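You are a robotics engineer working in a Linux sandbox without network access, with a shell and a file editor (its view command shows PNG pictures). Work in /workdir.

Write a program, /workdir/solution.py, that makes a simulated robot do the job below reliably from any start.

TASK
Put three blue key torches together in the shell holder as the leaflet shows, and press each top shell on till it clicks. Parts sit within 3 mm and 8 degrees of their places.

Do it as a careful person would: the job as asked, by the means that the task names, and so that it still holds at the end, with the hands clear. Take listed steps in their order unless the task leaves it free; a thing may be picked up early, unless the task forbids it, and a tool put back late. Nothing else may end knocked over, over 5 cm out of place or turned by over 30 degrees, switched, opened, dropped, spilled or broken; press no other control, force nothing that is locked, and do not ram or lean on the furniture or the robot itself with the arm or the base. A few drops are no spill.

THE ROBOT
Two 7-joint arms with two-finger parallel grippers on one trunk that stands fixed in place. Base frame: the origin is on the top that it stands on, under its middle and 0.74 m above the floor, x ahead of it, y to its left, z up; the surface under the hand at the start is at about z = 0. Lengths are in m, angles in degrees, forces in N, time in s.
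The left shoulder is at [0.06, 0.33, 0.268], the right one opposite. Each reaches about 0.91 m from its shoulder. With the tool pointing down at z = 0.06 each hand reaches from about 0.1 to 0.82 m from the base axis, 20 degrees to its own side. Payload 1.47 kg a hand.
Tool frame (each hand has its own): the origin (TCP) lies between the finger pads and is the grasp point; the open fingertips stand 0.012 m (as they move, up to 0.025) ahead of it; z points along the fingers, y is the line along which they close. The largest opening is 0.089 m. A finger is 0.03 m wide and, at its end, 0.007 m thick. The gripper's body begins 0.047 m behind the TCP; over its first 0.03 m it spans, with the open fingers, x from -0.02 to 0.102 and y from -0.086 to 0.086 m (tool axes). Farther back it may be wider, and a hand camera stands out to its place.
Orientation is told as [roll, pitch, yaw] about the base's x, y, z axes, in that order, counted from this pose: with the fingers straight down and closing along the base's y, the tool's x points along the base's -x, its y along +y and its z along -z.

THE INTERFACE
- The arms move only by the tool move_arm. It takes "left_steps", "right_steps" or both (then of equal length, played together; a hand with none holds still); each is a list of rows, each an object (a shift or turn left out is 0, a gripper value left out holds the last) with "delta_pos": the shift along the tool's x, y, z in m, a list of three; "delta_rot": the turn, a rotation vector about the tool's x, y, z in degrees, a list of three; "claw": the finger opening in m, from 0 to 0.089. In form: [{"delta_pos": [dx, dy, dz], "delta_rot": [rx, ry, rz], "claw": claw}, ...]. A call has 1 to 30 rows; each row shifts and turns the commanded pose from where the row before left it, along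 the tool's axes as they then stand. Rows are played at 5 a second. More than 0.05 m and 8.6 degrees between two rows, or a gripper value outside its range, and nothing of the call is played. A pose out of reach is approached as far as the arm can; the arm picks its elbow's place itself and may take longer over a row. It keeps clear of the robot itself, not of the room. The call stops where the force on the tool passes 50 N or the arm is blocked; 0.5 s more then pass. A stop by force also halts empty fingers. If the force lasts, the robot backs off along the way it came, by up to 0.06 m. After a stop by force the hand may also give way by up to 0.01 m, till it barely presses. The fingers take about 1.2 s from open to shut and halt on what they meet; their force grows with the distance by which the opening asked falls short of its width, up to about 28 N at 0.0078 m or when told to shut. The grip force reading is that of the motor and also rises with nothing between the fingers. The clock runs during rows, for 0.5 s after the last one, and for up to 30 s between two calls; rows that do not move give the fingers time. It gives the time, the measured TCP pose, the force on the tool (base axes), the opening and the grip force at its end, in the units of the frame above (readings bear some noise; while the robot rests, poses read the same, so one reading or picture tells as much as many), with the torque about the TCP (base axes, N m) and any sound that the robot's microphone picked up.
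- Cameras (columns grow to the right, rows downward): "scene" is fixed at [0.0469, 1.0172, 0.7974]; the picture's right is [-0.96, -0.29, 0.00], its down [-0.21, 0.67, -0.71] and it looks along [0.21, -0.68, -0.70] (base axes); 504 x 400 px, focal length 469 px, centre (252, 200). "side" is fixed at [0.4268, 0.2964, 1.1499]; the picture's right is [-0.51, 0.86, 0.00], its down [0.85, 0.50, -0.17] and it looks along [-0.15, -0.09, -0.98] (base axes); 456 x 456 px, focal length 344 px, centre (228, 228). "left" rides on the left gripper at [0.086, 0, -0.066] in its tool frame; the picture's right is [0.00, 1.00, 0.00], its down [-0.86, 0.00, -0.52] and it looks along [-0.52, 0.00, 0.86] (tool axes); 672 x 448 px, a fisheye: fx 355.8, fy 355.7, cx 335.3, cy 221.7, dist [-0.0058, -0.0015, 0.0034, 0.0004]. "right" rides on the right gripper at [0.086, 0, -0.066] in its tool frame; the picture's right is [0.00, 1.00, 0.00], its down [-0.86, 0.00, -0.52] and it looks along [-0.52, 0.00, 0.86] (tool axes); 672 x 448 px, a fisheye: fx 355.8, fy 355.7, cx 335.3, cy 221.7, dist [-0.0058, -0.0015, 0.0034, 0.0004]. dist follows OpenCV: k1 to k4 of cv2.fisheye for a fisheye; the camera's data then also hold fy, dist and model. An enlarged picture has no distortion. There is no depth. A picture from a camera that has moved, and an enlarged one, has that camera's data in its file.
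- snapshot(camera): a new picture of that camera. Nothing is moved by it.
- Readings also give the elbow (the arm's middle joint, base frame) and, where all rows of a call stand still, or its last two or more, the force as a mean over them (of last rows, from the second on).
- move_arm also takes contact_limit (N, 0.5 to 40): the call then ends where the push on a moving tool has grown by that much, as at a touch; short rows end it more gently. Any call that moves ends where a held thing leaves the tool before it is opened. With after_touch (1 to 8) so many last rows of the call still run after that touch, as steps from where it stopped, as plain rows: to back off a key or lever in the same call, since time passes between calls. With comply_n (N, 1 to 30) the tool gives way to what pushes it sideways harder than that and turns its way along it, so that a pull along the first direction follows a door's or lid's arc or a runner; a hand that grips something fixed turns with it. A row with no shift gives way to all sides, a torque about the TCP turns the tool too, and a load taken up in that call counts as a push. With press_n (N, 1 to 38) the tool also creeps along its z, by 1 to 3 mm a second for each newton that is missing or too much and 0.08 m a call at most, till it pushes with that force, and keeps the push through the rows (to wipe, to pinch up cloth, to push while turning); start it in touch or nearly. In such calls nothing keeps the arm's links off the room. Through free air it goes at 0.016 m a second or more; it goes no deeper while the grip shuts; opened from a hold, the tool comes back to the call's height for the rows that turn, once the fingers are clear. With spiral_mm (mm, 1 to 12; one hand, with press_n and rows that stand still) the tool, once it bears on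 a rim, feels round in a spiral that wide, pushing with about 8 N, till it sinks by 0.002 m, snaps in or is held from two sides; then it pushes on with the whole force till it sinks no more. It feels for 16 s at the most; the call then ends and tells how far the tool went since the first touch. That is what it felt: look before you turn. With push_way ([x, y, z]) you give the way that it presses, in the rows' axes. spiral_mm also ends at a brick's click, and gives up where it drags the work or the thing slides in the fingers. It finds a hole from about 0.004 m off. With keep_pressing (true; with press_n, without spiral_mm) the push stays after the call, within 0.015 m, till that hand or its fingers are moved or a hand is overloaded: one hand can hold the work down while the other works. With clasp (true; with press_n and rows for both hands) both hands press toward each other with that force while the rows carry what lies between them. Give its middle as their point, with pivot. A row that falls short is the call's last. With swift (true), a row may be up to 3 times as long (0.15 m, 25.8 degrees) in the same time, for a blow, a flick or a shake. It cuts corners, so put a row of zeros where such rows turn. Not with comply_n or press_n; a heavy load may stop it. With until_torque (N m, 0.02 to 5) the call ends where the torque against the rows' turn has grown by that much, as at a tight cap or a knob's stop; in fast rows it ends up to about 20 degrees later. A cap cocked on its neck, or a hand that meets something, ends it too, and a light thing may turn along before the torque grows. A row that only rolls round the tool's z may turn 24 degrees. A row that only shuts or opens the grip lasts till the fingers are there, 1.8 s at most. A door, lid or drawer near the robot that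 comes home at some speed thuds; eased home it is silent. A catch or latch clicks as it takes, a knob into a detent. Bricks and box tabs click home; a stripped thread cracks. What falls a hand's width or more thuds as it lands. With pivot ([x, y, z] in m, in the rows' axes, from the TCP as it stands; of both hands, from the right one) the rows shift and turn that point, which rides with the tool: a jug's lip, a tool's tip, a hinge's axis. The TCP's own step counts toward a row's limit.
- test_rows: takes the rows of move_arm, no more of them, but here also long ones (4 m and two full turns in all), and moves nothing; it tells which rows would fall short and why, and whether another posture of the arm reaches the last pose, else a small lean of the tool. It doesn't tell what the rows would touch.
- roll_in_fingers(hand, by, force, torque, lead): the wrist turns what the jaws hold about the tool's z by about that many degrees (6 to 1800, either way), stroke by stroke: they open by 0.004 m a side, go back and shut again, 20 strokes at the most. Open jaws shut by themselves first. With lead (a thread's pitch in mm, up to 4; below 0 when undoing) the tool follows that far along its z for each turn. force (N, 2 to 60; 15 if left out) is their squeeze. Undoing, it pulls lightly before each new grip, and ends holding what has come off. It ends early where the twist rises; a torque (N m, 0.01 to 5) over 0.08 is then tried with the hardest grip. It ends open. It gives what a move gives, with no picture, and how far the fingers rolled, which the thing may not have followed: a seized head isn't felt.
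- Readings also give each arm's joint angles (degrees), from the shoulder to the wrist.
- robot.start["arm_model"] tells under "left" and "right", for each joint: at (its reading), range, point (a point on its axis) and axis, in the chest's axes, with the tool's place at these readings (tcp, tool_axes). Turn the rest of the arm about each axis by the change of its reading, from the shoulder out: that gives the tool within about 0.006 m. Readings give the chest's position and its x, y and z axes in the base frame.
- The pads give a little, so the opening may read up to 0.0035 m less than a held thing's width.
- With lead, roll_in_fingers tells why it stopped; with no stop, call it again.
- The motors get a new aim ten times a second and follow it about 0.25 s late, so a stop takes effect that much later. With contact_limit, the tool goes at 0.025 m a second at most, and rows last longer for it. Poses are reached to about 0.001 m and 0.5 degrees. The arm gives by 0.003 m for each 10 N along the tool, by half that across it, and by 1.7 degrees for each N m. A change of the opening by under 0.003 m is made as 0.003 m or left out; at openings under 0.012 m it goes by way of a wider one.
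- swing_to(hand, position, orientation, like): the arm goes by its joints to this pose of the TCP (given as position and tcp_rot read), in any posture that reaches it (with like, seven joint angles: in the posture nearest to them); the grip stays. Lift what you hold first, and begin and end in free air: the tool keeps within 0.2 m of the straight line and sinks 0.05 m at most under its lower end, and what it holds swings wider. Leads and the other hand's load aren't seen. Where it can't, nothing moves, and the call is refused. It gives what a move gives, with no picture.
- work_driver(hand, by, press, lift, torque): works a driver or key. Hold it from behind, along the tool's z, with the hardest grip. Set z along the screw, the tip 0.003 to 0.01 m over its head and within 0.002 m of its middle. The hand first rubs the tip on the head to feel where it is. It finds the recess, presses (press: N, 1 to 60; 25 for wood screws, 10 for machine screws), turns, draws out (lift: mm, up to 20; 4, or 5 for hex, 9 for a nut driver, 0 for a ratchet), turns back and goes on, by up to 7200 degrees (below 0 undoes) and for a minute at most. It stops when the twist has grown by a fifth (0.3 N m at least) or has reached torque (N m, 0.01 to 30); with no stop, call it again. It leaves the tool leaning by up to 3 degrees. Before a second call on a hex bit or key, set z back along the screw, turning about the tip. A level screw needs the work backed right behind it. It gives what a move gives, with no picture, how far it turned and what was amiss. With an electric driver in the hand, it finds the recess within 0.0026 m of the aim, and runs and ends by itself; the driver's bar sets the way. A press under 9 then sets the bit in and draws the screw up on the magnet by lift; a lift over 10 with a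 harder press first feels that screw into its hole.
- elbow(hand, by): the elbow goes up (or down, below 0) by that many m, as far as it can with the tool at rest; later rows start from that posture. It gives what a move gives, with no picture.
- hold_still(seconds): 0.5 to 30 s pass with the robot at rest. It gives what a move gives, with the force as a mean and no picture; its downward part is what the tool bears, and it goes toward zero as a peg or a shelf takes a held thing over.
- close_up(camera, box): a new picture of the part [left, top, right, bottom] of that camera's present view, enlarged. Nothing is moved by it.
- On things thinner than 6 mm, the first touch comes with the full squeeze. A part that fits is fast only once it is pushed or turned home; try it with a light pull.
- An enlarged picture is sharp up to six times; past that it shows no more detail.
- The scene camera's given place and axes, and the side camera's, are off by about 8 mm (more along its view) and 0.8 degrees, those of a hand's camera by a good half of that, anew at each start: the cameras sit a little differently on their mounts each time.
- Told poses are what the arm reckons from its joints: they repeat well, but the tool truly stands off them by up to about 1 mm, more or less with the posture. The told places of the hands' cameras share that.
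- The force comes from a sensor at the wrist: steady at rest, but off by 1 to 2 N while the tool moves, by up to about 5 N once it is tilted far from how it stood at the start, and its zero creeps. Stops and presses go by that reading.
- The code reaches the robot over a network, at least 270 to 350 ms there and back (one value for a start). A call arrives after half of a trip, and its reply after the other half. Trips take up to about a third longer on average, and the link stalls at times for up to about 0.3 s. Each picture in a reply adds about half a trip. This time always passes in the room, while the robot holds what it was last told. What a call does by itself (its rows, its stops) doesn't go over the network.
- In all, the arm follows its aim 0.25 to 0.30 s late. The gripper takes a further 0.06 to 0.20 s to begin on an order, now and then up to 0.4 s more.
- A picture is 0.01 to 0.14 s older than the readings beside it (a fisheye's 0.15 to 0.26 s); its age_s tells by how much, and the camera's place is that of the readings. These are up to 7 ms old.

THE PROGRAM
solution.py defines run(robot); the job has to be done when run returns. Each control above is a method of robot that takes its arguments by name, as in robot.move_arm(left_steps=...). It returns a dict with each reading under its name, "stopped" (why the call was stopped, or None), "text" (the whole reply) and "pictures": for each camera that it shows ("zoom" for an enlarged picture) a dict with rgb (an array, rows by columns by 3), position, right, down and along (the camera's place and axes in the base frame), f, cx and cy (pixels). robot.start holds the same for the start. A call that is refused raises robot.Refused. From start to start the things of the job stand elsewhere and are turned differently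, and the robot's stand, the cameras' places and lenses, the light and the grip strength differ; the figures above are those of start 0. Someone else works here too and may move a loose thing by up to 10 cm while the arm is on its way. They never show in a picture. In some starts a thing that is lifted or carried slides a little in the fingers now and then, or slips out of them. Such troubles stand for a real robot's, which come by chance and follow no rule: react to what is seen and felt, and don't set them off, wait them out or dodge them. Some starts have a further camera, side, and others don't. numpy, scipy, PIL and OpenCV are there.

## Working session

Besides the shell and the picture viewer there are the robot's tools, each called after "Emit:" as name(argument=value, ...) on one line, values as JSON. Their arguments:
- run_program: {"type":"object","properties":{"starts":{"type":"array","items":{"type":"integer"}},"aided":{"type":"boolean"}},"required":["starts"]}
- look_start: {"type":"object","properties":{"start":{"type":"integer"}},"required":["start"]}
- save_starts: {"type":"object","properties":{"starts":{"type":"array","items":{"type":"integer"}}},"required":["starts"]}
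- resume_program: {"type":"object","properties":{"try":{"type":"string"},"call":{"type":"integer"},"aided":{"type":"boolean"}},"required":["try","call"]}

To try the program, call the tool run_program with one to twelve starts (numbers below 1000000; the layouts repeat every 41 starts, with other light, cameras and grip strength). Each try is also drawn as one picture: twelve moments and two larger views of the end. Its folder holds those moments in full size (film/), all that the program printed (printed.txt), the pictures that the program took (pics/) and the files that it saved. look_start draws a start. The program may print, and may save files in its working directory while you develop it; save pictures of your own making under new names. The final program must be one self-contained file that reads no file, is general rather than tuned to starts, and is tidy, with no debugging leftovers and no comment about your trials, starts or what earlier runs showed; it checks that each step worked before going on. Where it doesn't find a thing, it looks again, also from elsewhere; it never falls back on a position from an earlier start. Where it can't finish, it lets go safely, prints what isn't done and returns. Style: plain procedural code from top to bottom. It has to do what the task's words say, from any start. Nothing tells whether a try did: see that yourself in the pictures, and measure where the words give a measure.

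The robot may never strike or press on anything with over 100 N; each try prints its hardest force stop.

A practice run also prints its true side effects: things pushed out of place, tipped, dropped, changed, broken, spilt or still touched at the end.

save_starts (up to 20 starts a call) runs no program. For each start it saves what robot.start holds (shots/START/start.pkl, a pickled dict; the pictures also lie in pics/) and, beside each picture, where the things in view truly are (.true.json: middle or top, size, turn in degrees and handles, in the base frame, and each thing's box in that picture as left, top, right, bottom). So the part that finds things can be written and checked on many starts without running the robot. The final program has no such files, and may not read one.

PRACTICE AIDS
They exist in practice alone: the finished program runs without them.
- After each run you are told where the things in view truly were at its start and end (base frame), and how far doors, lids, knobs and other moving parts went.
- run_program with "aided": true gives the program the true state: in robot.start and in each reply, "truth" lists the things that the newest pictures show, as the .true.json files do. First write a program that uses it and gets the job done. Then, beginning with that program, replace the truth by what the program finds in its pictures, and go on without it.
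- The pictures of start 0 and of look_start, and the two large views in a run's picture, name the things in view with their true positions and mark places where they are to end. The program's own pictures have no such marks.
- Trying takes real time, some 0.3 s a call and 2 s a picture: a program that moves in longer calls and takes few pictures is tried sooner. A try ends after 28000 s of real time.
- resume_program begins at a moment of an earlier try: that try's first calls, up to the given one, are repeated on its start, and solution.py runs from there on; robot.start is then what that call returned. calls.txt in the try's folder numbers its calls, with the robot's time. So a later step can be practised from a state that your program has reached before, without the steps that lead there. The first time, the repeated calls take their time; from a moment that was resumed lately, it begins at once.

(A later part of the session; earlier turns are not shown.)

```bash
cd /workdir; cat src/50_find.py
```

```text
# ------------------------------------------------------------------ finding things

TABLE_MIDDLE = np.array([340.0, 100.0, 6.0])
ON_MAT = (5, 5, 0.7, 1, 1, 10)
PERCHED = (5, 5, 2, 5, 5, 10)
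FREE = (8, 8, 8, 2, 2, 3)
ANYHOW = (5, 5, 5, 15, 15, 15)
AREAS = {'blue': (900, 7000), 'pink': (25, 500), 'pale': (90, 2500), 'tray': (9000, 24000)}
# Where the hand stands to look over the table: the wrist's radius, its bearing outward and the tool's pitch.
STATIONS = [(215, -10, 20), (235, 45, 15), (215, -55, 20), (340, 35, 35), (340, -40, 35), (240, 100, 12)]


def colours(top):
    """Masks of the mat, the holder's plate and the parts' colours, told by their tint against the mat's."""
    logs = np.log(top['image'] + 8)
    red, blue, light = logs[..., 0] - logs[..., 1], logs[..., 2] - logs[..., 1], logs[..., 1]
    green = top['shown'] & (red < -0.25) & (blue < 0.03)
    if green.any():
        red, blue, light = (values - np.median(values[green]) for values in (red, blue, light))
    lit = top['shown'] & (light > -0.75)
    masks = dict(mat=lit & (np.abs(red) < 0.17) & (np.abs(blue) < 0.06), pink=lit & (red > 0.4) & (blue > 0.12),
                 blue=lit & (blue - 0.25 * red > 0.05) & (red < 0.42), board=top['shown'] & (red < 0.24) & (blue < -0.04),
                 plate=(np.abs(red - 0.25) < 0.12) & (np.abs(blue - 0.13) < 0.045) & (light < 0.27))
    masks['pale'] = masks['tray'] = lit & (red > 0.24) & ~masks['blue'] & ~masks['pink']
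    return masks


def stray_mask(top, colour):
    """Where this colour shows on the mat or on the holder."""
    masks = colours(top)
    return (masks[colour] | masks['board'] & (colour == 'pale')) & ~masks['plate']


def cover(top, points, grow):
    """The mask of what these points enclose in the picture, grown by some pixels."""
    mask = np.zeros(top['shown'].shape, np.uint8)
    spots = np.rint(pixels(top, apply(inverse(top['pose']), points))).astype(np.int32)
    cv2.fillConvexPoly(mask, cv2.convexHull(spots), 1)
    return cv2.dilate(mask, np.ones((2 * grow + 1,) * 2, np.uint8)) > 0


def points_of(thing):
    return apply(thing['pose'], KINDS[thing['kind']]['model']['points'])


def parts_in(world, nest):
    return {thing['kind']: thing for thing in world['things'] if thing.get('nest') == nest}


def neighbours(world, thing):
    return [other for other in world['things'] if other is not thing and norm((other['pose'] - thing['pose'])[:3, 3]) < 70]


def nest_pose(world, nest):
    return world['holder'] @ shift(0, (nest - 1) * NEST_PITCH)


def floor_under(world, point):
    x, y, _ = apply(inverse(world['holder']), point)
    return PLATE if -98 < x < 61 and abs(y) < 128 else 0.0


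def patches(top, mask, colour, least, most):
    """The patches of a mask whose areas lie between these bounds."""
    labels, _ = ndimage.label(ndimage.binary_closing(mask, iterations=2))
    found = [top['ground'][region][labels[region] == k + 1] for k, region in enumerate(ndimage.find_objects(labels))]
    return [dict(colour=colour, middle=patch.mean(0), points=patch) for patch in found
            if least < len(patch) * 1.25 ** 2 < most and np.ptp(patch, axis=0).max() < 2.2 * np.sqrt(most)]


def blobs(world, view, colour, strays):
    """Patches of a colour that nothing known accounts for. Strays are looked for on the holder and on other parts too."""
    top = overhead(view, np.r_[view['pose'][:2, 3], 8.0], 440, 1.25)
    things = [thing for thing in world['things'] if thing['kind'] != 'swivel ring' or world['trays']]
    known = [apply(world['leaflet'], leaflet())]
    known += [wire(circle(radii[0] + 6.5) + place, np.tile([0, 200], 12))[0] for place, _, radii in POSTS]
    trays = [apply(tray, TRAY) for tray in world['trays']]
    everything = known + trays + [apply(world['holder'], HOLDER_BODY)] + [points_of(thing) for thing in things]
    free = ~np.any([cover(top, points, 3) for points in everything], 0)
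    least, most = AREAS[colour]
    if not strays:
        return patches(top, colours(top)[colour] & free, colour, least, most)
    known += [points_of(thing) for thing in things if KINDS[thing['kind']]['colours'][-1] == colour
              or (colour == 'pale' and thing['kind'] == 'top shell')]
    if colour == 'pale':
        known += trays + [apply(nest_pose(world, nest), BLOCK) for nest in range(3)]
    mask = stray_mask(top, colour) & ~np.any([cover(top, points, 3) for points in known], 0)
    solid = ndimage.binary_opening(mask, iterations=1 if colour == 'pink' else 3)
    return patches(top, solid | mask & free, colour, 120 if colour == 'pale' else least / 2, most)


def grounded(kind, pose):
    """This pose of a part, shifted so that it touches the table with its middle over the origin."""
    model = KINDS[kind]['model']
    return shift(*-apply(pose, middle_of(model))[:2], -apply(pose, model['points'])[:, 2].min()) @ pose


def lying(kind, down):
    """The pose of a part that lies at the origin with this direction of its own pointing down."""
    axis = np.cross(down, [0, 0, -1]) + [1e-9, 0, 0]
    return grounded(kind, turn(*axis / norm(axis) * np.degrees(np.arctan2(norm(axis), -down[2]))))


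def overlap(a, b):
    """Whether two finds take up the same room."""
    hulls = [cv2.convexHull(points_of(thing)[:, :2].astype(np.float32)) for thing in (a, b)]
    share = cv2.intersectConvexConvex(*hulls)[0] / min(cv2.contourArea(hull) for hull in hulls)
    return share > (0.15 if a['kind'] == b['kind'] else 0.5)


def identify(world, arm, blob, strays):
    """Enlarge a patch and add the parts that it turns out to be. Strays are kinds that may lie on any side."""
    view = close_view(arm, np.vstack([blob['points'] - [0, 0, 8], blob['points'] + [0, 0, 12]]), 12)
    extent = norm(blob['points'] - blob['middle']).max()
    on_tray, floor, results = blob['colour'] == 'tray', floor_under(world, blob['middle']), []
    for kind, part in KINDS.items():
        if blob['colour'] == part['colours'][0] or (blob['colour'] in part['colours'] and kind in strays):
            reach = 8 + abs(extent - size_of(part['model'])) * 0.8
            for down in part['downs'][:None if kind in strays else 1]:
                guess = shift(*blob['middle'][:2], floor) @ (shift(z=ON_TRAY) if on_tray else lying(kind, down))
                fits = locate(part['model'], view, guess, reach, 180, ON_MAT, 8 if on_tray else 3)
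                results += [(found, kind, pose) for pose, found in fits]
    trace('identify', blob['colour'], blob['middle'][:2], [(k[:4], round(f, 2)) for f, k, p in results])
    for found, kind, pose in sorted(results, key=lambda result: (result[1] == 'top shell') - result[0]):
        thing = dict(kind=kind, pose=pose)
        if (found > (0.6 if strays else 0.42) and share_in_sight(view, points_of(thing)) > 0.85
                and not any(overlap(thing, other) for other in world['things'])):
            world['things'].append(thing)
            trace('  found', kind, six_of(pose), yaw_of(pose), round(found, 2))
            if on_tray and count_of(world, kind) == 3:
                world['trays'] = [ring['pose'] @ shift(z=-ON_TRAY) for ring in world['things'] if ring['kind'] == kind]
            if not on_tray or world['trays']:
                return


def count_of(world, kind):
    return sum(thing['kind'] == kind for thing in world['things'])


def missing(world):
    return [kind for kind in KINDS if count_of(world, kind) < 3]


def study(world, arm, strays):
    """Find the parts under the hand's camera. Returns the patches of missing parts' colours that stay unexplained."""
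    view = wide_view(arm)
    camera = view['pose'][:3, 3]
    tried = []
    while True:
        wanted = {KINDS[kind]['colours'][-1 if world['trays'] else 0] for kind in missing(world)}
        near = [blob for colour in sorted(wanted) for blob in blobs(world, view, colour, strays)
                if norm((blob['middle'] - camera)[:2]) < 0.8 * camera[2]]
        fresh = [blob for blob in near if all(norm(blob['middle'] - middle) > 6 for middle in tried)]
        if not fresh:
            return near
        blob = min(fresh, key=lambda b: norm(b['middle'] - camera))
        tried.append(blob['middle'])
        identify(world, arm, blob, missing(world) if strays else [])


def survey(world, strays):
    """Look over the table from one place after another, till all parts are known."""
    for offset, arm, (radius, bearing, pitch) in product((0, 1), world['arms'], STATIONS):
        goal = unpolar(arm, radius + 60 * offset, (bearing + 20 * offset) * arm['side'], HIGH, 180 + 50 * offset, 0, pitch)
        if missing(world) and goal[1, 3] > -480:
            travel(world, arm, goal, WIDEST)
            study(world, arm, strays)


def slants(kind):
    """Directions all round a part, leaving out those that its shape makes alike."""
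    k = np.arange(40) + 0.5
    up, angle = 1 - k / 20, 2.39996 * k
    around = np.c_[np.sqrt(1 - up ** 2) * np.cos(angle), np.sqrt(1 - up ** 2) * np.sin(angle), up]
    chosen = [np.divide(down, norm(down)) for down in KINDS[kind]['downs']]
    twins = np.array(KINDS[kind]['twins'])[:, :3, :3]
    for down in around[np.argsort(up)]:
        if (twins @ down @ np.transpose(chosen)).max() < np.cos(np.radians(20)):
            chosen.append(down)
    return chosen


def confirm(model, above, aside, pose):
    """Fit a part in the view from above and then in the one from aside, which tells its height."""
    pose, found = refine(model, [above], pose, ANYHOW)
    ray = apply(pose, middle_of(model)) - above['pose'][:3, 3]
    seen, found_too = best_fit(model, [aside], [shift(*ray * rise / ray[2]) @ pose for rise in (0, 4, -4, 8, -8)], PERCHED)
    sight = apply(seen, middle_of(model)) - aside['pose'][:3, 3]
    share = np.linalg.lstsq(np.c_[ray, -sight], (aside['pose'] - above['pose'])[:3, 3], rcond=None)[0][0]
    trace('   confirm', six_of(pose), found, found_too, 'rise', ray[2] * (share - 1), 'turned', gap_between(pose, seen)[1])
    return shift(*ray * (share - 1)) @ pose, (found + found_too) / 2 - max(gap_between(pose, seen)[1] - 5, 0) / 50


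def hunt(world, arm, kind, place, reach, twist):
    """Search by shape round this place for a part that may lie on anything, at any slant."""
    model, views = KINDS[kind]['model'], []
    middle, half = np.r_[place[:2], 18.0], reach + size_of(model)
    for pitch in (0, 31):
        travel(world, arm, lookout(world, arm, middle, 150 + half, twist, pitch), WIDEST)
        views.append(close_view(arm, wire(circle(half + 10), 0)[0] + middle))
    aside, above = views
    top = overhead(wide_view(arm), middle, 250, 1.25)
    tinted = ndimage.binary_dilation(stray_mask(top, KINDS[kind]['colours'][-1]), iterations=2).astype(np.float32)
    known = [thing['pose'] for thing in world['things'] if thing['kind'] == kind]
    for downs in (KINDS[kind]['downs'], slants(kind)):
        rough = [refine(model, [above], pose, ANYHOW, (2, 1, 0.5, 0.3), None, 250) for down, height in product(downs, (4, 20))
                 for pose in search(model, above, shift(*middle[:2], height) @ lying(kind, down), reach, 180, 2 + reach // 15)]
        poses = []
        for pose, _ in sorted(rough, key=lambda result: -result[1]):
            tint = lookup(tinted, pixels(top, apply(inverse(top['pose']) @ pose, model['cloud']))[None]).mean()
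            if (tint > 0.6 and all(norm((other - pose)[:2, 3]) > 6 for other in known)
                    and all(sum(gap_between(other, pose)) > 5 for other in poses)):
                poses.append(pose)
        fits = [confirm(model, above, aside, pose) for pose in poses[:5]]
        fits = [(pose, found) for pose, found in fits if -5 < apply(pose, model['points'])[:, 2].min() < 36]
        pose, found = max(fits, key=lambda result: result[1], default=(None, 0))
        trace('hunt', kind, middle, reach, [round(f, 2) for _, f in fits], pose is not None and six_of(pose))
        if found > 0.5:
            world['things'].append(dict(kind=kind, pose=pose, perched=True))
            return


def seek(world, arm, kind, place, radius):
    """Look for a missing part round this place from several sides, and then all over the table.

    On a torch or on the tray, its colour may not tell it.
    """
    known = count_of(world, kind)
    hides = [nest_pose(world, nest) @ shift(-10) for nest in range(3) if parts_in(world, nest)]
    hides = [pose[:3, 3] for pose in hides + [tray @ shift(23) for tray in world['trays']]]
    hides = sorted((hide for hide in hides if norm(hide - place) < radius), key=lambda hide: norm(hide - place))
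    for twist in (180, 100, 260):
        travel(world, arm, lookout(world, arm, place, 280, twist, 31), WIDEST)
        odd = [blob for blob in study(world, arm, True) if blob['colour'] == KINDS[kind]['colours'][-1]]
        odd = [(blob['middle'], 20) for blob in sorted(odd, key=lambda blob: -len(blob['points']))[:2]]
        for middle, reach in odd + [(hide, 45) for hide in hides] * (twist == 100):
            if count_of(world, kind) == known:
                hunt(world, arm, kind, middle, reach, twist)
        if count_of(world, kind) > known:
            return
    survey(world, True)


def find_again(world, arm, thing):
    world['things'] = [other for other in world['things'] if other is not thing]
    seek(world, arm, thing['kind'], thing['pose'][:3, 3] * [1, 1, 0], 110)


def find_holder(views):
    """The holder's pose and the share of its edges found, in the view that shows it best."""
    results = [(None, 0.0)]
    for view in views:
        top = overhead(view, np.r_[view['pose'][:2, 3], PLATE], 440, 2.5)
        labels, count = ndimage.label(ndimage.binary_fill_holes(colours(top)['blue']))
        for k in np.flatnonzero(np.bincount(labels.ravel())[1:] * 2.5 ** 2 > 14000):
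            middle = top['ground'][labels == k + 1].mean(0)
            results += locate(HOLDER, view, shift(*middle), 70, 180, FREE, 2)
    return max(results, key=lambda result: result[1])


def find_leaflet(views):
    """The leaflet stands where no view shows the mat, with mat before it and beside it."""
    tops = [overhead(view, TABLE_MIDDLE, 720, 3.0) for view in views]
    mat = np.any([colours(top)['mat'] for top in tops], 0)
    signs = np.where(mat, -1, np.any([top['shown'] for top in tops], 0)).astype(np.float32)
    offsets = np.stack(np.meshgrid(np.arange(-90, 91) * 3.0, np.arange(90, -91, -1) * 3.0, [0]), -1)[:, :, 0]
    results = []
    for yaw in np.arange(-24, 25, 1.5):
        x, y, _ = np.moveaxis(apply(turn(z=-yaw), offsets), -1, 0)
        inside = (x > 0) & (x < 60) & (np.abs(y) < 212)
        around = (x > -30) & (x < 60) & (np.abs(y) < 242) & ~inside
        scores = cv2.filter2D(signs, -1, (inside / inside.sum() - around / around.sum()).astype(np.float32))
        x, y, _ = tops[0]['ground'].reshape(-1, 3)[scores.argmax()]
        results.append((scores.max(), shift(x, y) @ turn(z=yaw)))
    return max(results, key=lambda result: result[0])[1]


def settle_camera(world, arm, sights):
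    """Place the camera on the hand, and the holder on the table, so that they agree with all sights.

    A sight is the tool's pose (None for the pads), points of a model, and where the camera saw them.
    """
    def misses(values):
        eye, plate = arm['eye'] @ pose_from(values[:6]), world['holder'] @ pose_from(values[6:])
        errors = [values / [80, 80, 80, 10, 10, 10, 200, 200, 200, 5, 5, 50], [(plate[2, 3] - PLATE) / 3]]
        for tool, points, seen in sights:
            if tool is None:
                errors.append(3 * (apply(inverse(eye), points) - seen).mean(0))
            else:
                now = apply(inverse(tool @ eye) @ plate, points)
                errors.append((now / norm(now)[:, None] - seen / norm(seen)[:, None]).ravel() * 200 / len(seen) ** 0.5)
        return np.concatenate(errors)

    result = least_squares(misses, np.zeros(12))
    trace('calibrated', arm['hand'], result.x, np.sqrt(2 * result.cost / max(len(sights), 1)))
    arm['eye'] = arm['eye'] @ pose_from(result.x[:6])
    world['holder'] = world['holder'] @ pose_from(result.x[6:])


def calibrate(world, arm):
    """Find how the camera truly sits on the hand, from views of the holder from several sides and of the pads."""
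    sights, points = [], HOLDER['points'][::8]
    for twist, pitch, nest in ((180, 31, 0), (250, 0, 1), (290, 31, -1), (180, 0, -1), (110, 0, 1), (70, 31, 0)):
        target = apply(world['holder'], [0, nest * NEST_PITCH, 0])
        travel(world, arm, lookout(world, arm, target, 200, twist, pitch), WIDEST)
        view = close_view(arm, apply(world['holder'], HOLDER['points']), 15)
        pose, found = locate(HOLDER, view, world['holder'], 30, 4, FREE, 1)[0]
        trace('sight', arm['hand'], twist, six_of(pose), round(found, 2))
        if found > 0.5:
            sights.append((arm['pose'], points, apply(inverse(view['pose']) @ pose, points)))
    settle_camera(world, arm, sights)
    set_fingers(arm, 45)
    points = np.vstack([apply(finger_pose(arm['gap'], yaw), finger()['points']) for yaw in (0, 180)])
    view = close_view(arm, apply(arm['pose'], points))
    views = [dict(view, screens=view['screens'][:0], yaw=yaw) for yaw in (0, 180)]
    values, found = fit(finger(), views, lambda v, one: inverse(arm['eye']) @ shift(*v[:3])
                        @ finger_pose(arm['gap'] + v[3], one['yaw']), np.zeros(4), [2, 2, 2, 0.5], (1, 0.5, 0.25, 0.15))
    trace('pads', values, found)
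    if found > 0.35:
        sights.append((None, points, apply(inverse(arm['eye']), points + values[:3])))
        settle_camera(world, arm, sights)
    return len(sights) >= 5


def first_views(world):
    """Views over the table, as many as it takes to find the holder; none if it isn't found."""
    views = []
    for offset, arm in product((0, 1), world['arms']):
        for radius, bearing in ((205, -50), (205, -10), (255, 30)):
            travel(world, arm, unpolar(arm, radius + 60 * offset, (bearing + 20 * offset) * arm['side'], HIGH, 180, 0, 31))
            views.append(wide_view(arm))
        world['holder'], found = find_holder(views[-3:])
        trace('holder', found)
        if found > 0.45:
            return views
    return []


def take_stock(world):
    """Find the holder, the leaflet and the parts. Returns whether the work can begin."""
    for arm in world['arms']:
        move(arm, [at_height(arm['pose'], HIGH + 10)], claw=WIDEST)
    views = first_views(world)
    if not views:
        return False
    world['leaflet'] = find_leaflet(views)
    for arm in world['arms'][::-1]:
        if not calibrate(world, arm):
            calibrate(world, arm)
    for view in views:
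        view['pose'] = view['tool'] @ view['arm']['eye']
    world['leaflet'] = find_leaflet(views)
    trace('holder', six_of(world['holder']), 'leaflet', six_of(world['leaflet']))
    survey(world, False)
    save_world(world)
    return True
```

```bash
cd /workdir; cat src/30_motion.py src/40_look.py; cat src/15_models.py
```

```text
# ------------------------------------------------------------------ moving an arm

DOWN = np.diag([-1.0, 1.0, -1.0, 1.0])
WRIST = (0, 0, -247)
WIDEST = 88.9
FELL_SHORT = 'fell short'


def hand_pose(x, y, z, yaw, pitch=0.0):
    return shift(x, y, z) @ turn(z=yaw) @ turn(y=pitch) @ DOWN


def note(arm, reply):
    """Keep the readings of a reply, and return why its call was stopped."""
    hand = arm['hand']
    angles = Rotation.from_euler('xyz', reply[hand + '_tcp_rot'], degrees=True).as_rotvec(degrees=True)
    arm['pose'] = shift(*np.multiply(reply[hand + '_position'], 1000)) @ turn(*angles) @ DOWN
    arm['gap'] = 1000 * reply[hand + '_finger_gap']
    arm['force'] = np.array(reply.get(hand + '_mean force', reply[hand + '_contact_force']))
    arm['joints'] = reply[hand + '_joint angles']
    arm['text'] = reply.get('text', '')
    return reply.get('stopped')


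def polar(arm, pose):
    """A tool pose as the wrist's radius and bearing from the shoulder, the height, the twist and two angles of lean.

    The twist runs from 0 to 360, and the wrist can't pass from one end to the other.
    """
    x, y, _ = apply(pose, WRIST) - arm['shoulder']
    bearing = np.degrees(np.arctan2(y, x))
    axis = np.cross([0, 0, -1], pose[:3, 2])
    lean = axis * np.degrees(np.arctan2(norm(axis), -pose[2, 2])) / (norm(axis) + 1e-12)
    yaw = yaw_of(turn(*-lean) @ pose @ DOWN)
    return np.r_[np.hypot(x, y), bearing, pose[2, 3], (yaw - bearing) % 360, apply(turn(z=-yaw), lean)[:2]]


def unpolar(arm, radius, bearing, height, twist, roll=0.0, pitch=0.0):
    attitude = turn(z=twist) @ turn(roll, pitch) @ DOWN
    x, y, _ = apply(attitude, WRIST)
    return shift(*arm['shoulder'][:2]) @ turn(z=bearing) @ shift(radius - x, -y, height) @ attitude


def path(arm, goals, step=40.0, start=None):
    """Poses round the shoulder through the goals, near enough to each other to be rows."""
    a = polar(arm, arm['pose'] if start is None else start)
    if start is None:
        a[3] += 360 * np.trunc((180 + arm['side'] * arm['joints'][6] - a[3]) / 270)
    poses = []
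    for goal in goals:
        b = polar(arm, goal)
        d = b - a
        length = 10 * norm(np.diff([unpolar(arm, *(a + d * k / 10))[:3, 3] for k in range(11)], axis=0)).max()
        count = int(max(length / step, (abs(d[1] + d[3]) + norm(d[4:])) / 7.6) + 0.999) or 1
        poses += [unpolar(arm, *(a + d * (k + 1) / count)) for k in range(count)]
        a = b
    return poses


def rows_through(start, poses):
    steps = [six_of(inverse(a) @ b) for a, b in zip([start] + poses, poses)]
    return [{'delta_pos': (s[:3] / 1000).tolist(), 'delta_rot': s[3:].tolist()} for s in steps]


def play(arm, rows, **options):
    stopped = note(arm, arm['robot'].move_arm(**{arm['hand'] + '_steps': rows}, **options))
    if stopped:
        arm['aim'] = arm['pose']
    return stopped


def move(arm, goals, step=40.0, claw=None, **options):
    """Go through the goals, and return what stopped the hand, if anything.

    Of a small miss at the end, the next move makes up half, as the rest is scatter.
    """
    while goals:
        poses = path(arm, goals, step)
        poses, goals = poses[:30], poses[30:]
        rows = rows_through(arm['aim'], poses)
        if claw is not None:
            rows[0]['claw'] = claw / 1000
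        stopped = play(arm, rows, **options)
        miss = six_of(inverse(poses[-1]) @ arm['pose'])
        if not stopped and ('out of reach' in arm['text'] and norm(miss) > 2 or norm(miss) > 8):
            stopped = FELL_SHORT
        arm['aim'] = arm['pose'] if stopped or np.abs(miss).max() > 1.5 else poses[-1] @ pose_from(miss / 2)
        if stopped:
            return stopped
    return None


def set_fingers(arm, claw):
    return play(arm, [{'claw': claw / 1000}, {}])


def raised(pose, by):
    return shift(z=by) @ pose


def at_height(pose, height):
    return raised(pose, height - pose[2, 3])


def tip_ahead(gap):
    """How far the fingertips stand ahead of the TCP at this opening."""
    return np.sqrt(55 ** 2 - (gap / 2 - 9) ** 2) - 29.8


# ------------------------------------------------------------------ taking pictures


def camera_pose(picture):
    pose = shift(*np.multiply(picture['position'], 1000))
    axes = np.stack([picture['right'], picture['down'], picture['along']], 1)
    pose[:3, :3] = Rotation.from_matrix(axes).as_matrix()
    return pose


def lens_of(picture):
    lens = dict(f=picture['f'], centre=np.array([picture['cx'], picture['cy']]) - 0.5,
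                size=np.array(np.shape(picture['rgb'])[1::-1]))
    if picture.get('model') == 'fisheye':
        lens['dist'] = np.array(picture['dist'])
    return lens


def finger_pose(gap, yaw):
    return turn(z=yaw) @ shift(0, gap / 2, tip_ahead(gap))


def finger_screens(gap):
    """Triangles, in the tool's frame, that hide what the fingers hide."""
    sections = [(0.6, 16.3, 7.6), (-8, 16.3, 9), (-45, 16.5, 17), (-75, 24, 45)]
    points, faces, _ = loft([wire(rectangle(-x, x, -0.3, y), z)[0] for z, x, y in sections], caps=True)
    return np.vstack([apply(finger_pose(gap, yaw), points)[faces] for yaw in (0, 180)])


def outlook(arm, tool):
    """Where the camera is, and what the fingers hide, with the tool at this pose."""
    return dict(arm=arm, tool=tool, pose=tool @ arm['eye'],
                screens=apply(inverse(arm['eye']), finger_screens(arm['gap'])))


def screened(view, things):
    """The same view, knowing what these things hide."""
    models = [(inverse(view['pose']) @ thing['pose'], KINDS[thing['kind']]['model']) for thing in things]
    return dict(view, screens=np.vstack([view['screens']] + [apply(p, m['points'])[m['faces']] for p, m in models]))


def view_from(arm, picture):
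    image = cv2.GaussianBlur(np.asarray(picture['rgb'], np.float32), (0, 0), 0.6 if 'dist' in picture else 1.0)
    noise = np.median(norm(image[::3, 2::3] - image[::3, :-2:3])) / 2
    return dict(outlook(arm, arm['pose']), **lens_of(picture), image=image, faint=1.0 + 2 * noise)


def wide_view(arm):
    return view_from(arm, arm['robot'].snapshot(camera=arm['hand'])['pictures'][arm['hand']])


def close_view(arm, points, margin=4.0):
    """An enlarged picture that holds these points of the base frame."""
    seen = apply(inverse(arm['pose'] @ arm['eye']), points)
    spots = pixels(arm['lens'], seen)
    room = margin * arm['lens']['f'] / norm(seen).min()
    middle = np.clip((spots.min(0) + spots.max(0)) / 2, 20, arm['lens']['size'] - 20)
    half = max(np.ptp(spots, axis=0).max() / 2 + room, 30)
    box = np.r_[np.maximum(middle - half, 0), np.minimum(middle + half, arm['lens']['size'])]
    reply = arm['robot'].close_up(camera=arm['hand'], box=[int(edge) for edge in box])
    return view_from(arm, reply['pictures']['zoom'])


def new_arm(robot, hand):
    side = 1 if hand == 'left' else -1
    arm = dict(robot=robot, hand=hand, side=side, parked=False, load=np.zeros((0, 3)), failed=[],
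               shoulder=np.array([60.0, 330.0 * side, 268.0]))
    note(arm, robot.start)
    picture = robot.snapshot(camera=hand)['pictures'][hand]
    arm['eye'] = inverse(arm['pose']) @ camera_pose(picture)
    arm['lens'] = lens_of(picture)
    arm['aim'] = arm['pose']
    return arm


# ------------------------------------------------------------------ the parts, as measured in close pictures

RIM = 16.0
PLATE = 8.0
NEST_PITCH = 80.0
ON_TRAY = 12.7

# Sections of a shell: x, its two sides at the rim and its depth, before its side and back are cut flat.
SECTIONS = np.array([
    (-43.8, -1.0, 4.3, 2.6), (-43.4, -3.6, 6.8, 3.8), (-42.7, -6.2, 9.65, 5.65), (-41.5, -9.0, 12.4, 7.7),
    (-39.5, -12.1, 15.45, 9.9), (-37, -14.65, 18.05, 11.9), (-34, -16.95, 20.3, 13.6), (-31, -18.7, 21.95, 14.75),
    (-28, -20.0, 23.2, 15.65), (-24, -21.2, 24.4, 16.45), (-19, -21.9, 25.2, 17.15), (-13, -22.2, 25.5, 17.45),
    (-7, -21.9, 25.25, 17.3), (-2, -21.15, 24.5, 16.7), (2, -20.1, 23.4, 15.8), (5, -18.8, 22.15, 15.0),
    (8, -17.15, 20.45, 13.9), (11, -15.0, 18.2, 13.2), (13, -14.05, 16.2, 13.5), (15, -14.1, 14.3, 13.65),
    (18, -14.6, 14.6, 14.4), (22, -15.5, 15.5, 15.3), (26, -16.3, 16.3, 16.1), (43.5, -16.35, 16.35, 16.15),
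    (44.2, -15.75, 15.75, 15.8)])
FLAT_SIDE = -18.9
OUTLINE = np.vstack([SECTIONS[::-1, [0, 2]], SECTIONS[:, [0, 1]]])
OUTLINE[:, 1] = 0.55 * np.logaddexp(OUTLINE[:, 1] / 0.55, FLAT_SIDE / 0.55)
HOLE = circle(1) * [13.83, 4.18] + [-15.0, 14.0] - np.outer(2 * circle(1)[:, 0] ** 2 - 1, [0, 0.56])
NOTCH = shift(7.4, 15.26, 12.0) @ turn(z=-38.5)
ALONG_X = turn(y=90)


def inset(line, by):
    along = np.gradient(line, axis=0)
    return line + by * along[:, ::-1] * [-1, 1] / norm(along)[:, None]


def dome(sense):
    """A shell's outside; sense is 1 for the top shell and -1 for the bottom one."""
    x, low, high, depth = SECTIONS.T[:, :, None]
    power = np.interp(x, [8, 18], [0.9, 0.99])
    across, up = circle(1, 32)[:17].T
    y = (high + low + (high - low) * np.sign(across) * np.abs(across) ** power) / 2
    y = 0.55 * np.logaddexp(y / 0.55, FLAT_SIDE / 0.55)
    z = -0.55 * np.logaddexp(-depth * np.abs(up) ** power / 0.55, -16.15 / 0.55)
    return loft(np.stack([x + 0 * y, y, RIM + sense * z], -1), closed=False)


def lip(x, sense):
    return moved(shift(z=RIM) @ ALONG_X, wire(circle(12.42)[:13, ::-1] * [-sense, 1], x, False))


def bottom_shell():
    inner, collar = inset(OUTLINE, 1.57), inset(HOLE, -1.57)
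    inner[[1, -2], 0] = 42.6
    pieces = [dome(-1), lip(44.2, -1), lip(42.65, -1)]
    pieces += [wire(part, RIM, False) for part in (inner[1:6], inner[9:24], inner[26:-1])]
    pieces += [wire(HOLE, RIM), wire(collar, RIM)]
    pieces += [box(x - 1.55, x + 1.55, y, y + 2, 7, 13.05) for x in (-21.03, -3.11) for y in (-13.64, 2.93)]
    pieces += [box(-28.8, -26.84, -9.0, 0.95, 7, 13.05), box(11.77, 13.6, -4, 4, 7, 13.05),
               box(17.26, 19.33, -4.95, 4.95, 7, 14.1), box(-36.4, -34.6, -3, 6.3, 11.7, 15.6)]
    pieces += [box(19.7, 24.3, y, y + 2.94, 11, 14.1) for y in (-12.8, 9.86)]
    pieces += [moved(NOTCH, box(x, x + 3.45, -3.5, -1.65, 0, 3.5)) for x in (-6.45, 3.0)]
    post = lathe([(12, 2.73), (RIM, 2.73), (RIM, 1.07), (18.4, 1.07), (19.2, 0.5)], 10)
    return mesh(pieces + [moved(shift(x, y), post) for x, y in ((15.92, 9.35), (15.92, -9.35), (-34.43, -7.98))])


def top_shell():
    return mesh([dome(1), lip(44.2, 1)])


def cell_module():
    return mesh([box(-18.4, 10.1, -8.8, 3.46, 0, 17.85), box(-18.9, 19.1, 3.46, 5.09, 0, 17.85),
                 box(11.6, 17.6, 5.09, 7.9, 6, 11.85), wire(rectangle(-15, 6.65, -5, 1.45), 17.85),
                 moved(shift(14.6, 0, 9) @ turn(x=-90), lathe([(7.9, 1.8), (9.15, 1.8)], 10))])


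def reflector():
    profile = [(-11, 8.75), (-10.19, 9.56), (-8.41, 9.56), (-8.41, 5.66), (-5.88, 5.66), (-3, 8.21), (0.5, 10.35),
               (4, 11.98), (7.28, 12.86), (7.28, 13.88), (10.75, 13.88), (10.75, 12.53), (-4.9, 3.0)]
    return mesh([moved(ALONG_X, lathe(profile))])


def button():
    rings = [wire(rounded(-2.77, 2.77, -2.02, 2.02, radius), y)[0]
             for y, radius in ((-0.09, 1.76), (4.24, 1.76), (5.12, 1.52), (5.76, 0.88), (6.0, 0.15))]
    return mesh([box(-2.45, 2.45, -5.9, -2.19, 0, 7.55), box(-6.56, 6.56, -2.19, -0.09, 0, 7.55),
                 moved(shift(z=3.78) @ turn(x=-90), loft(rings, caps=True))])


def swivel_ring():
    loop = [(-1.02, 13.1), (-1.02, 14.6), (-0.7, 14.9), (0.7, 14.9), (1.02, 14.6), (1.02, 13.1), (-1.02, 13.1)]
    barrel = [(3.82, 2.62), (6.86, 4.24), (13.96, 4.24), (14.85, 3.35), (14.85, 1.94), (18.81, 1.94),
              (18.81, 3.35), (19.7, 4.24), (22.07, 4.24), (22.96, 3.35)]
    return mesh([moved(shift(-8.2), lathe(loop, 32, False)), moved(ALONG_X, lathe(barrel, 16))])


def holder(nests):
    """The printed outlines on the plate, whose top is z = 0."""
    lines = inset(OUTLINE, 0.08), inset(HOLE, 0.15)
    return mesh([wire(line + [0, k * NEST_PITCH], 0) for k in nests for line in lines])


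def finger():
    """A pad and its backing; the origin is at the middle of the tip, and y points away from the other finger."""
    return mesh([moved(turn(x=90), prism(rounded(-11.87, 11.87, -35.23, -3.57, 2.85), -2.09, 0.04)),
                 moved(turn(x=90), prism(rounded(-12.76, 12.76, -36.24, -2.69, 2.96), -7.08, -2.09))])


def leaflet():
    """The corners of the leaning card and of its foot; its front edge lies along y."""
    return np.array([(x, y, z) for y in (-212, 212) for x, z in ((0, 0), (150, 265), (190, 0))], float)


def holder_body():
    """Points on the plate, and on the pins and blocks that stand round the nests."""
    places = [(-39.5, 19), (-39.5, -15.8), (35.5, 19.3), (35.5, -19.3), (47.5, 13.3), (47.5, -13.3)]
    nest = np.vstack([prism(circle(3, 8) + place, 8, 16)[0] for place in places] + [BLOCK])
    return np.vstack([grid((-99, 62), (-129, 129), (0, 0))] + [nest + [0, k * NEST_PITCH, 0] for k in (-1, 0, 1)])


# For each kind of part, in the leaflet's order: its mesh, its colours, its place in the torch, the directions
# that can point down as it rests (the usual one first), and the turns that leave its shape as it is.
KINDS = {
    'bottom shell': dict(model=bottom_shell(), colours=['blue'], seat=shift(),
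                         downs=[(0, 0, -1), (0, 0, 1)], twins=[shift()]),
    'cell module': dict(model=cell_module(), colours=['pale'], seat=shift(-7.7, -2.5, 7.07),
                        downs=[(0, 0, -1), (0, -1, 0), (-0.12, 1, 0), (0, 0, 1)], twins=[shift()]),
    'reflector': dict(model=reflector(), colours=['pale'], seat=shift(31, 0, RIM),
                      downs=[(-0.25, 0, -1), (1, 0, 0), (-1, 0, 0)], twins=[turn(x=a) for a in range(0, 360, 30)]),
    'button': dict(model=button(), colours=['pink'], seat=NOTCH @ shift(0, 1.44, 0.1),
                   downs=[(0, 0, -1), (0, -1, 0), (0, 1, 0), (1, 0.45, 0)], twins=[shift(), shift(z=7.55) @ turn(y=180)]),
    'swivel ring': dict(model=swivel_ring(), colours=['tray', 'pale'], seat=shift(-60.2, 1.65, RIM),
                        downs=[(-0.107, 0, -1)], twins=[shift(), turn(x=180)]),
    'top shell': dict(model=top_shell(), colours=['blue'], seat=shift(),
                      downs=[(0, 0, -1), (0, 0, 1)], twins=[shift()]),
}
HOLDER = holder((-1, 0, 1))
NEST = holder((0,))
BLOCK = grid((-86, -74), (-5, 8), (0, 15))
HOLDER_BODY = holder_body()
TRAY = np.vstack([grid((-31, 77), (-29, 29), (0, 4)), grid((40, 72), (-15, 15), (15, 15))])
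```

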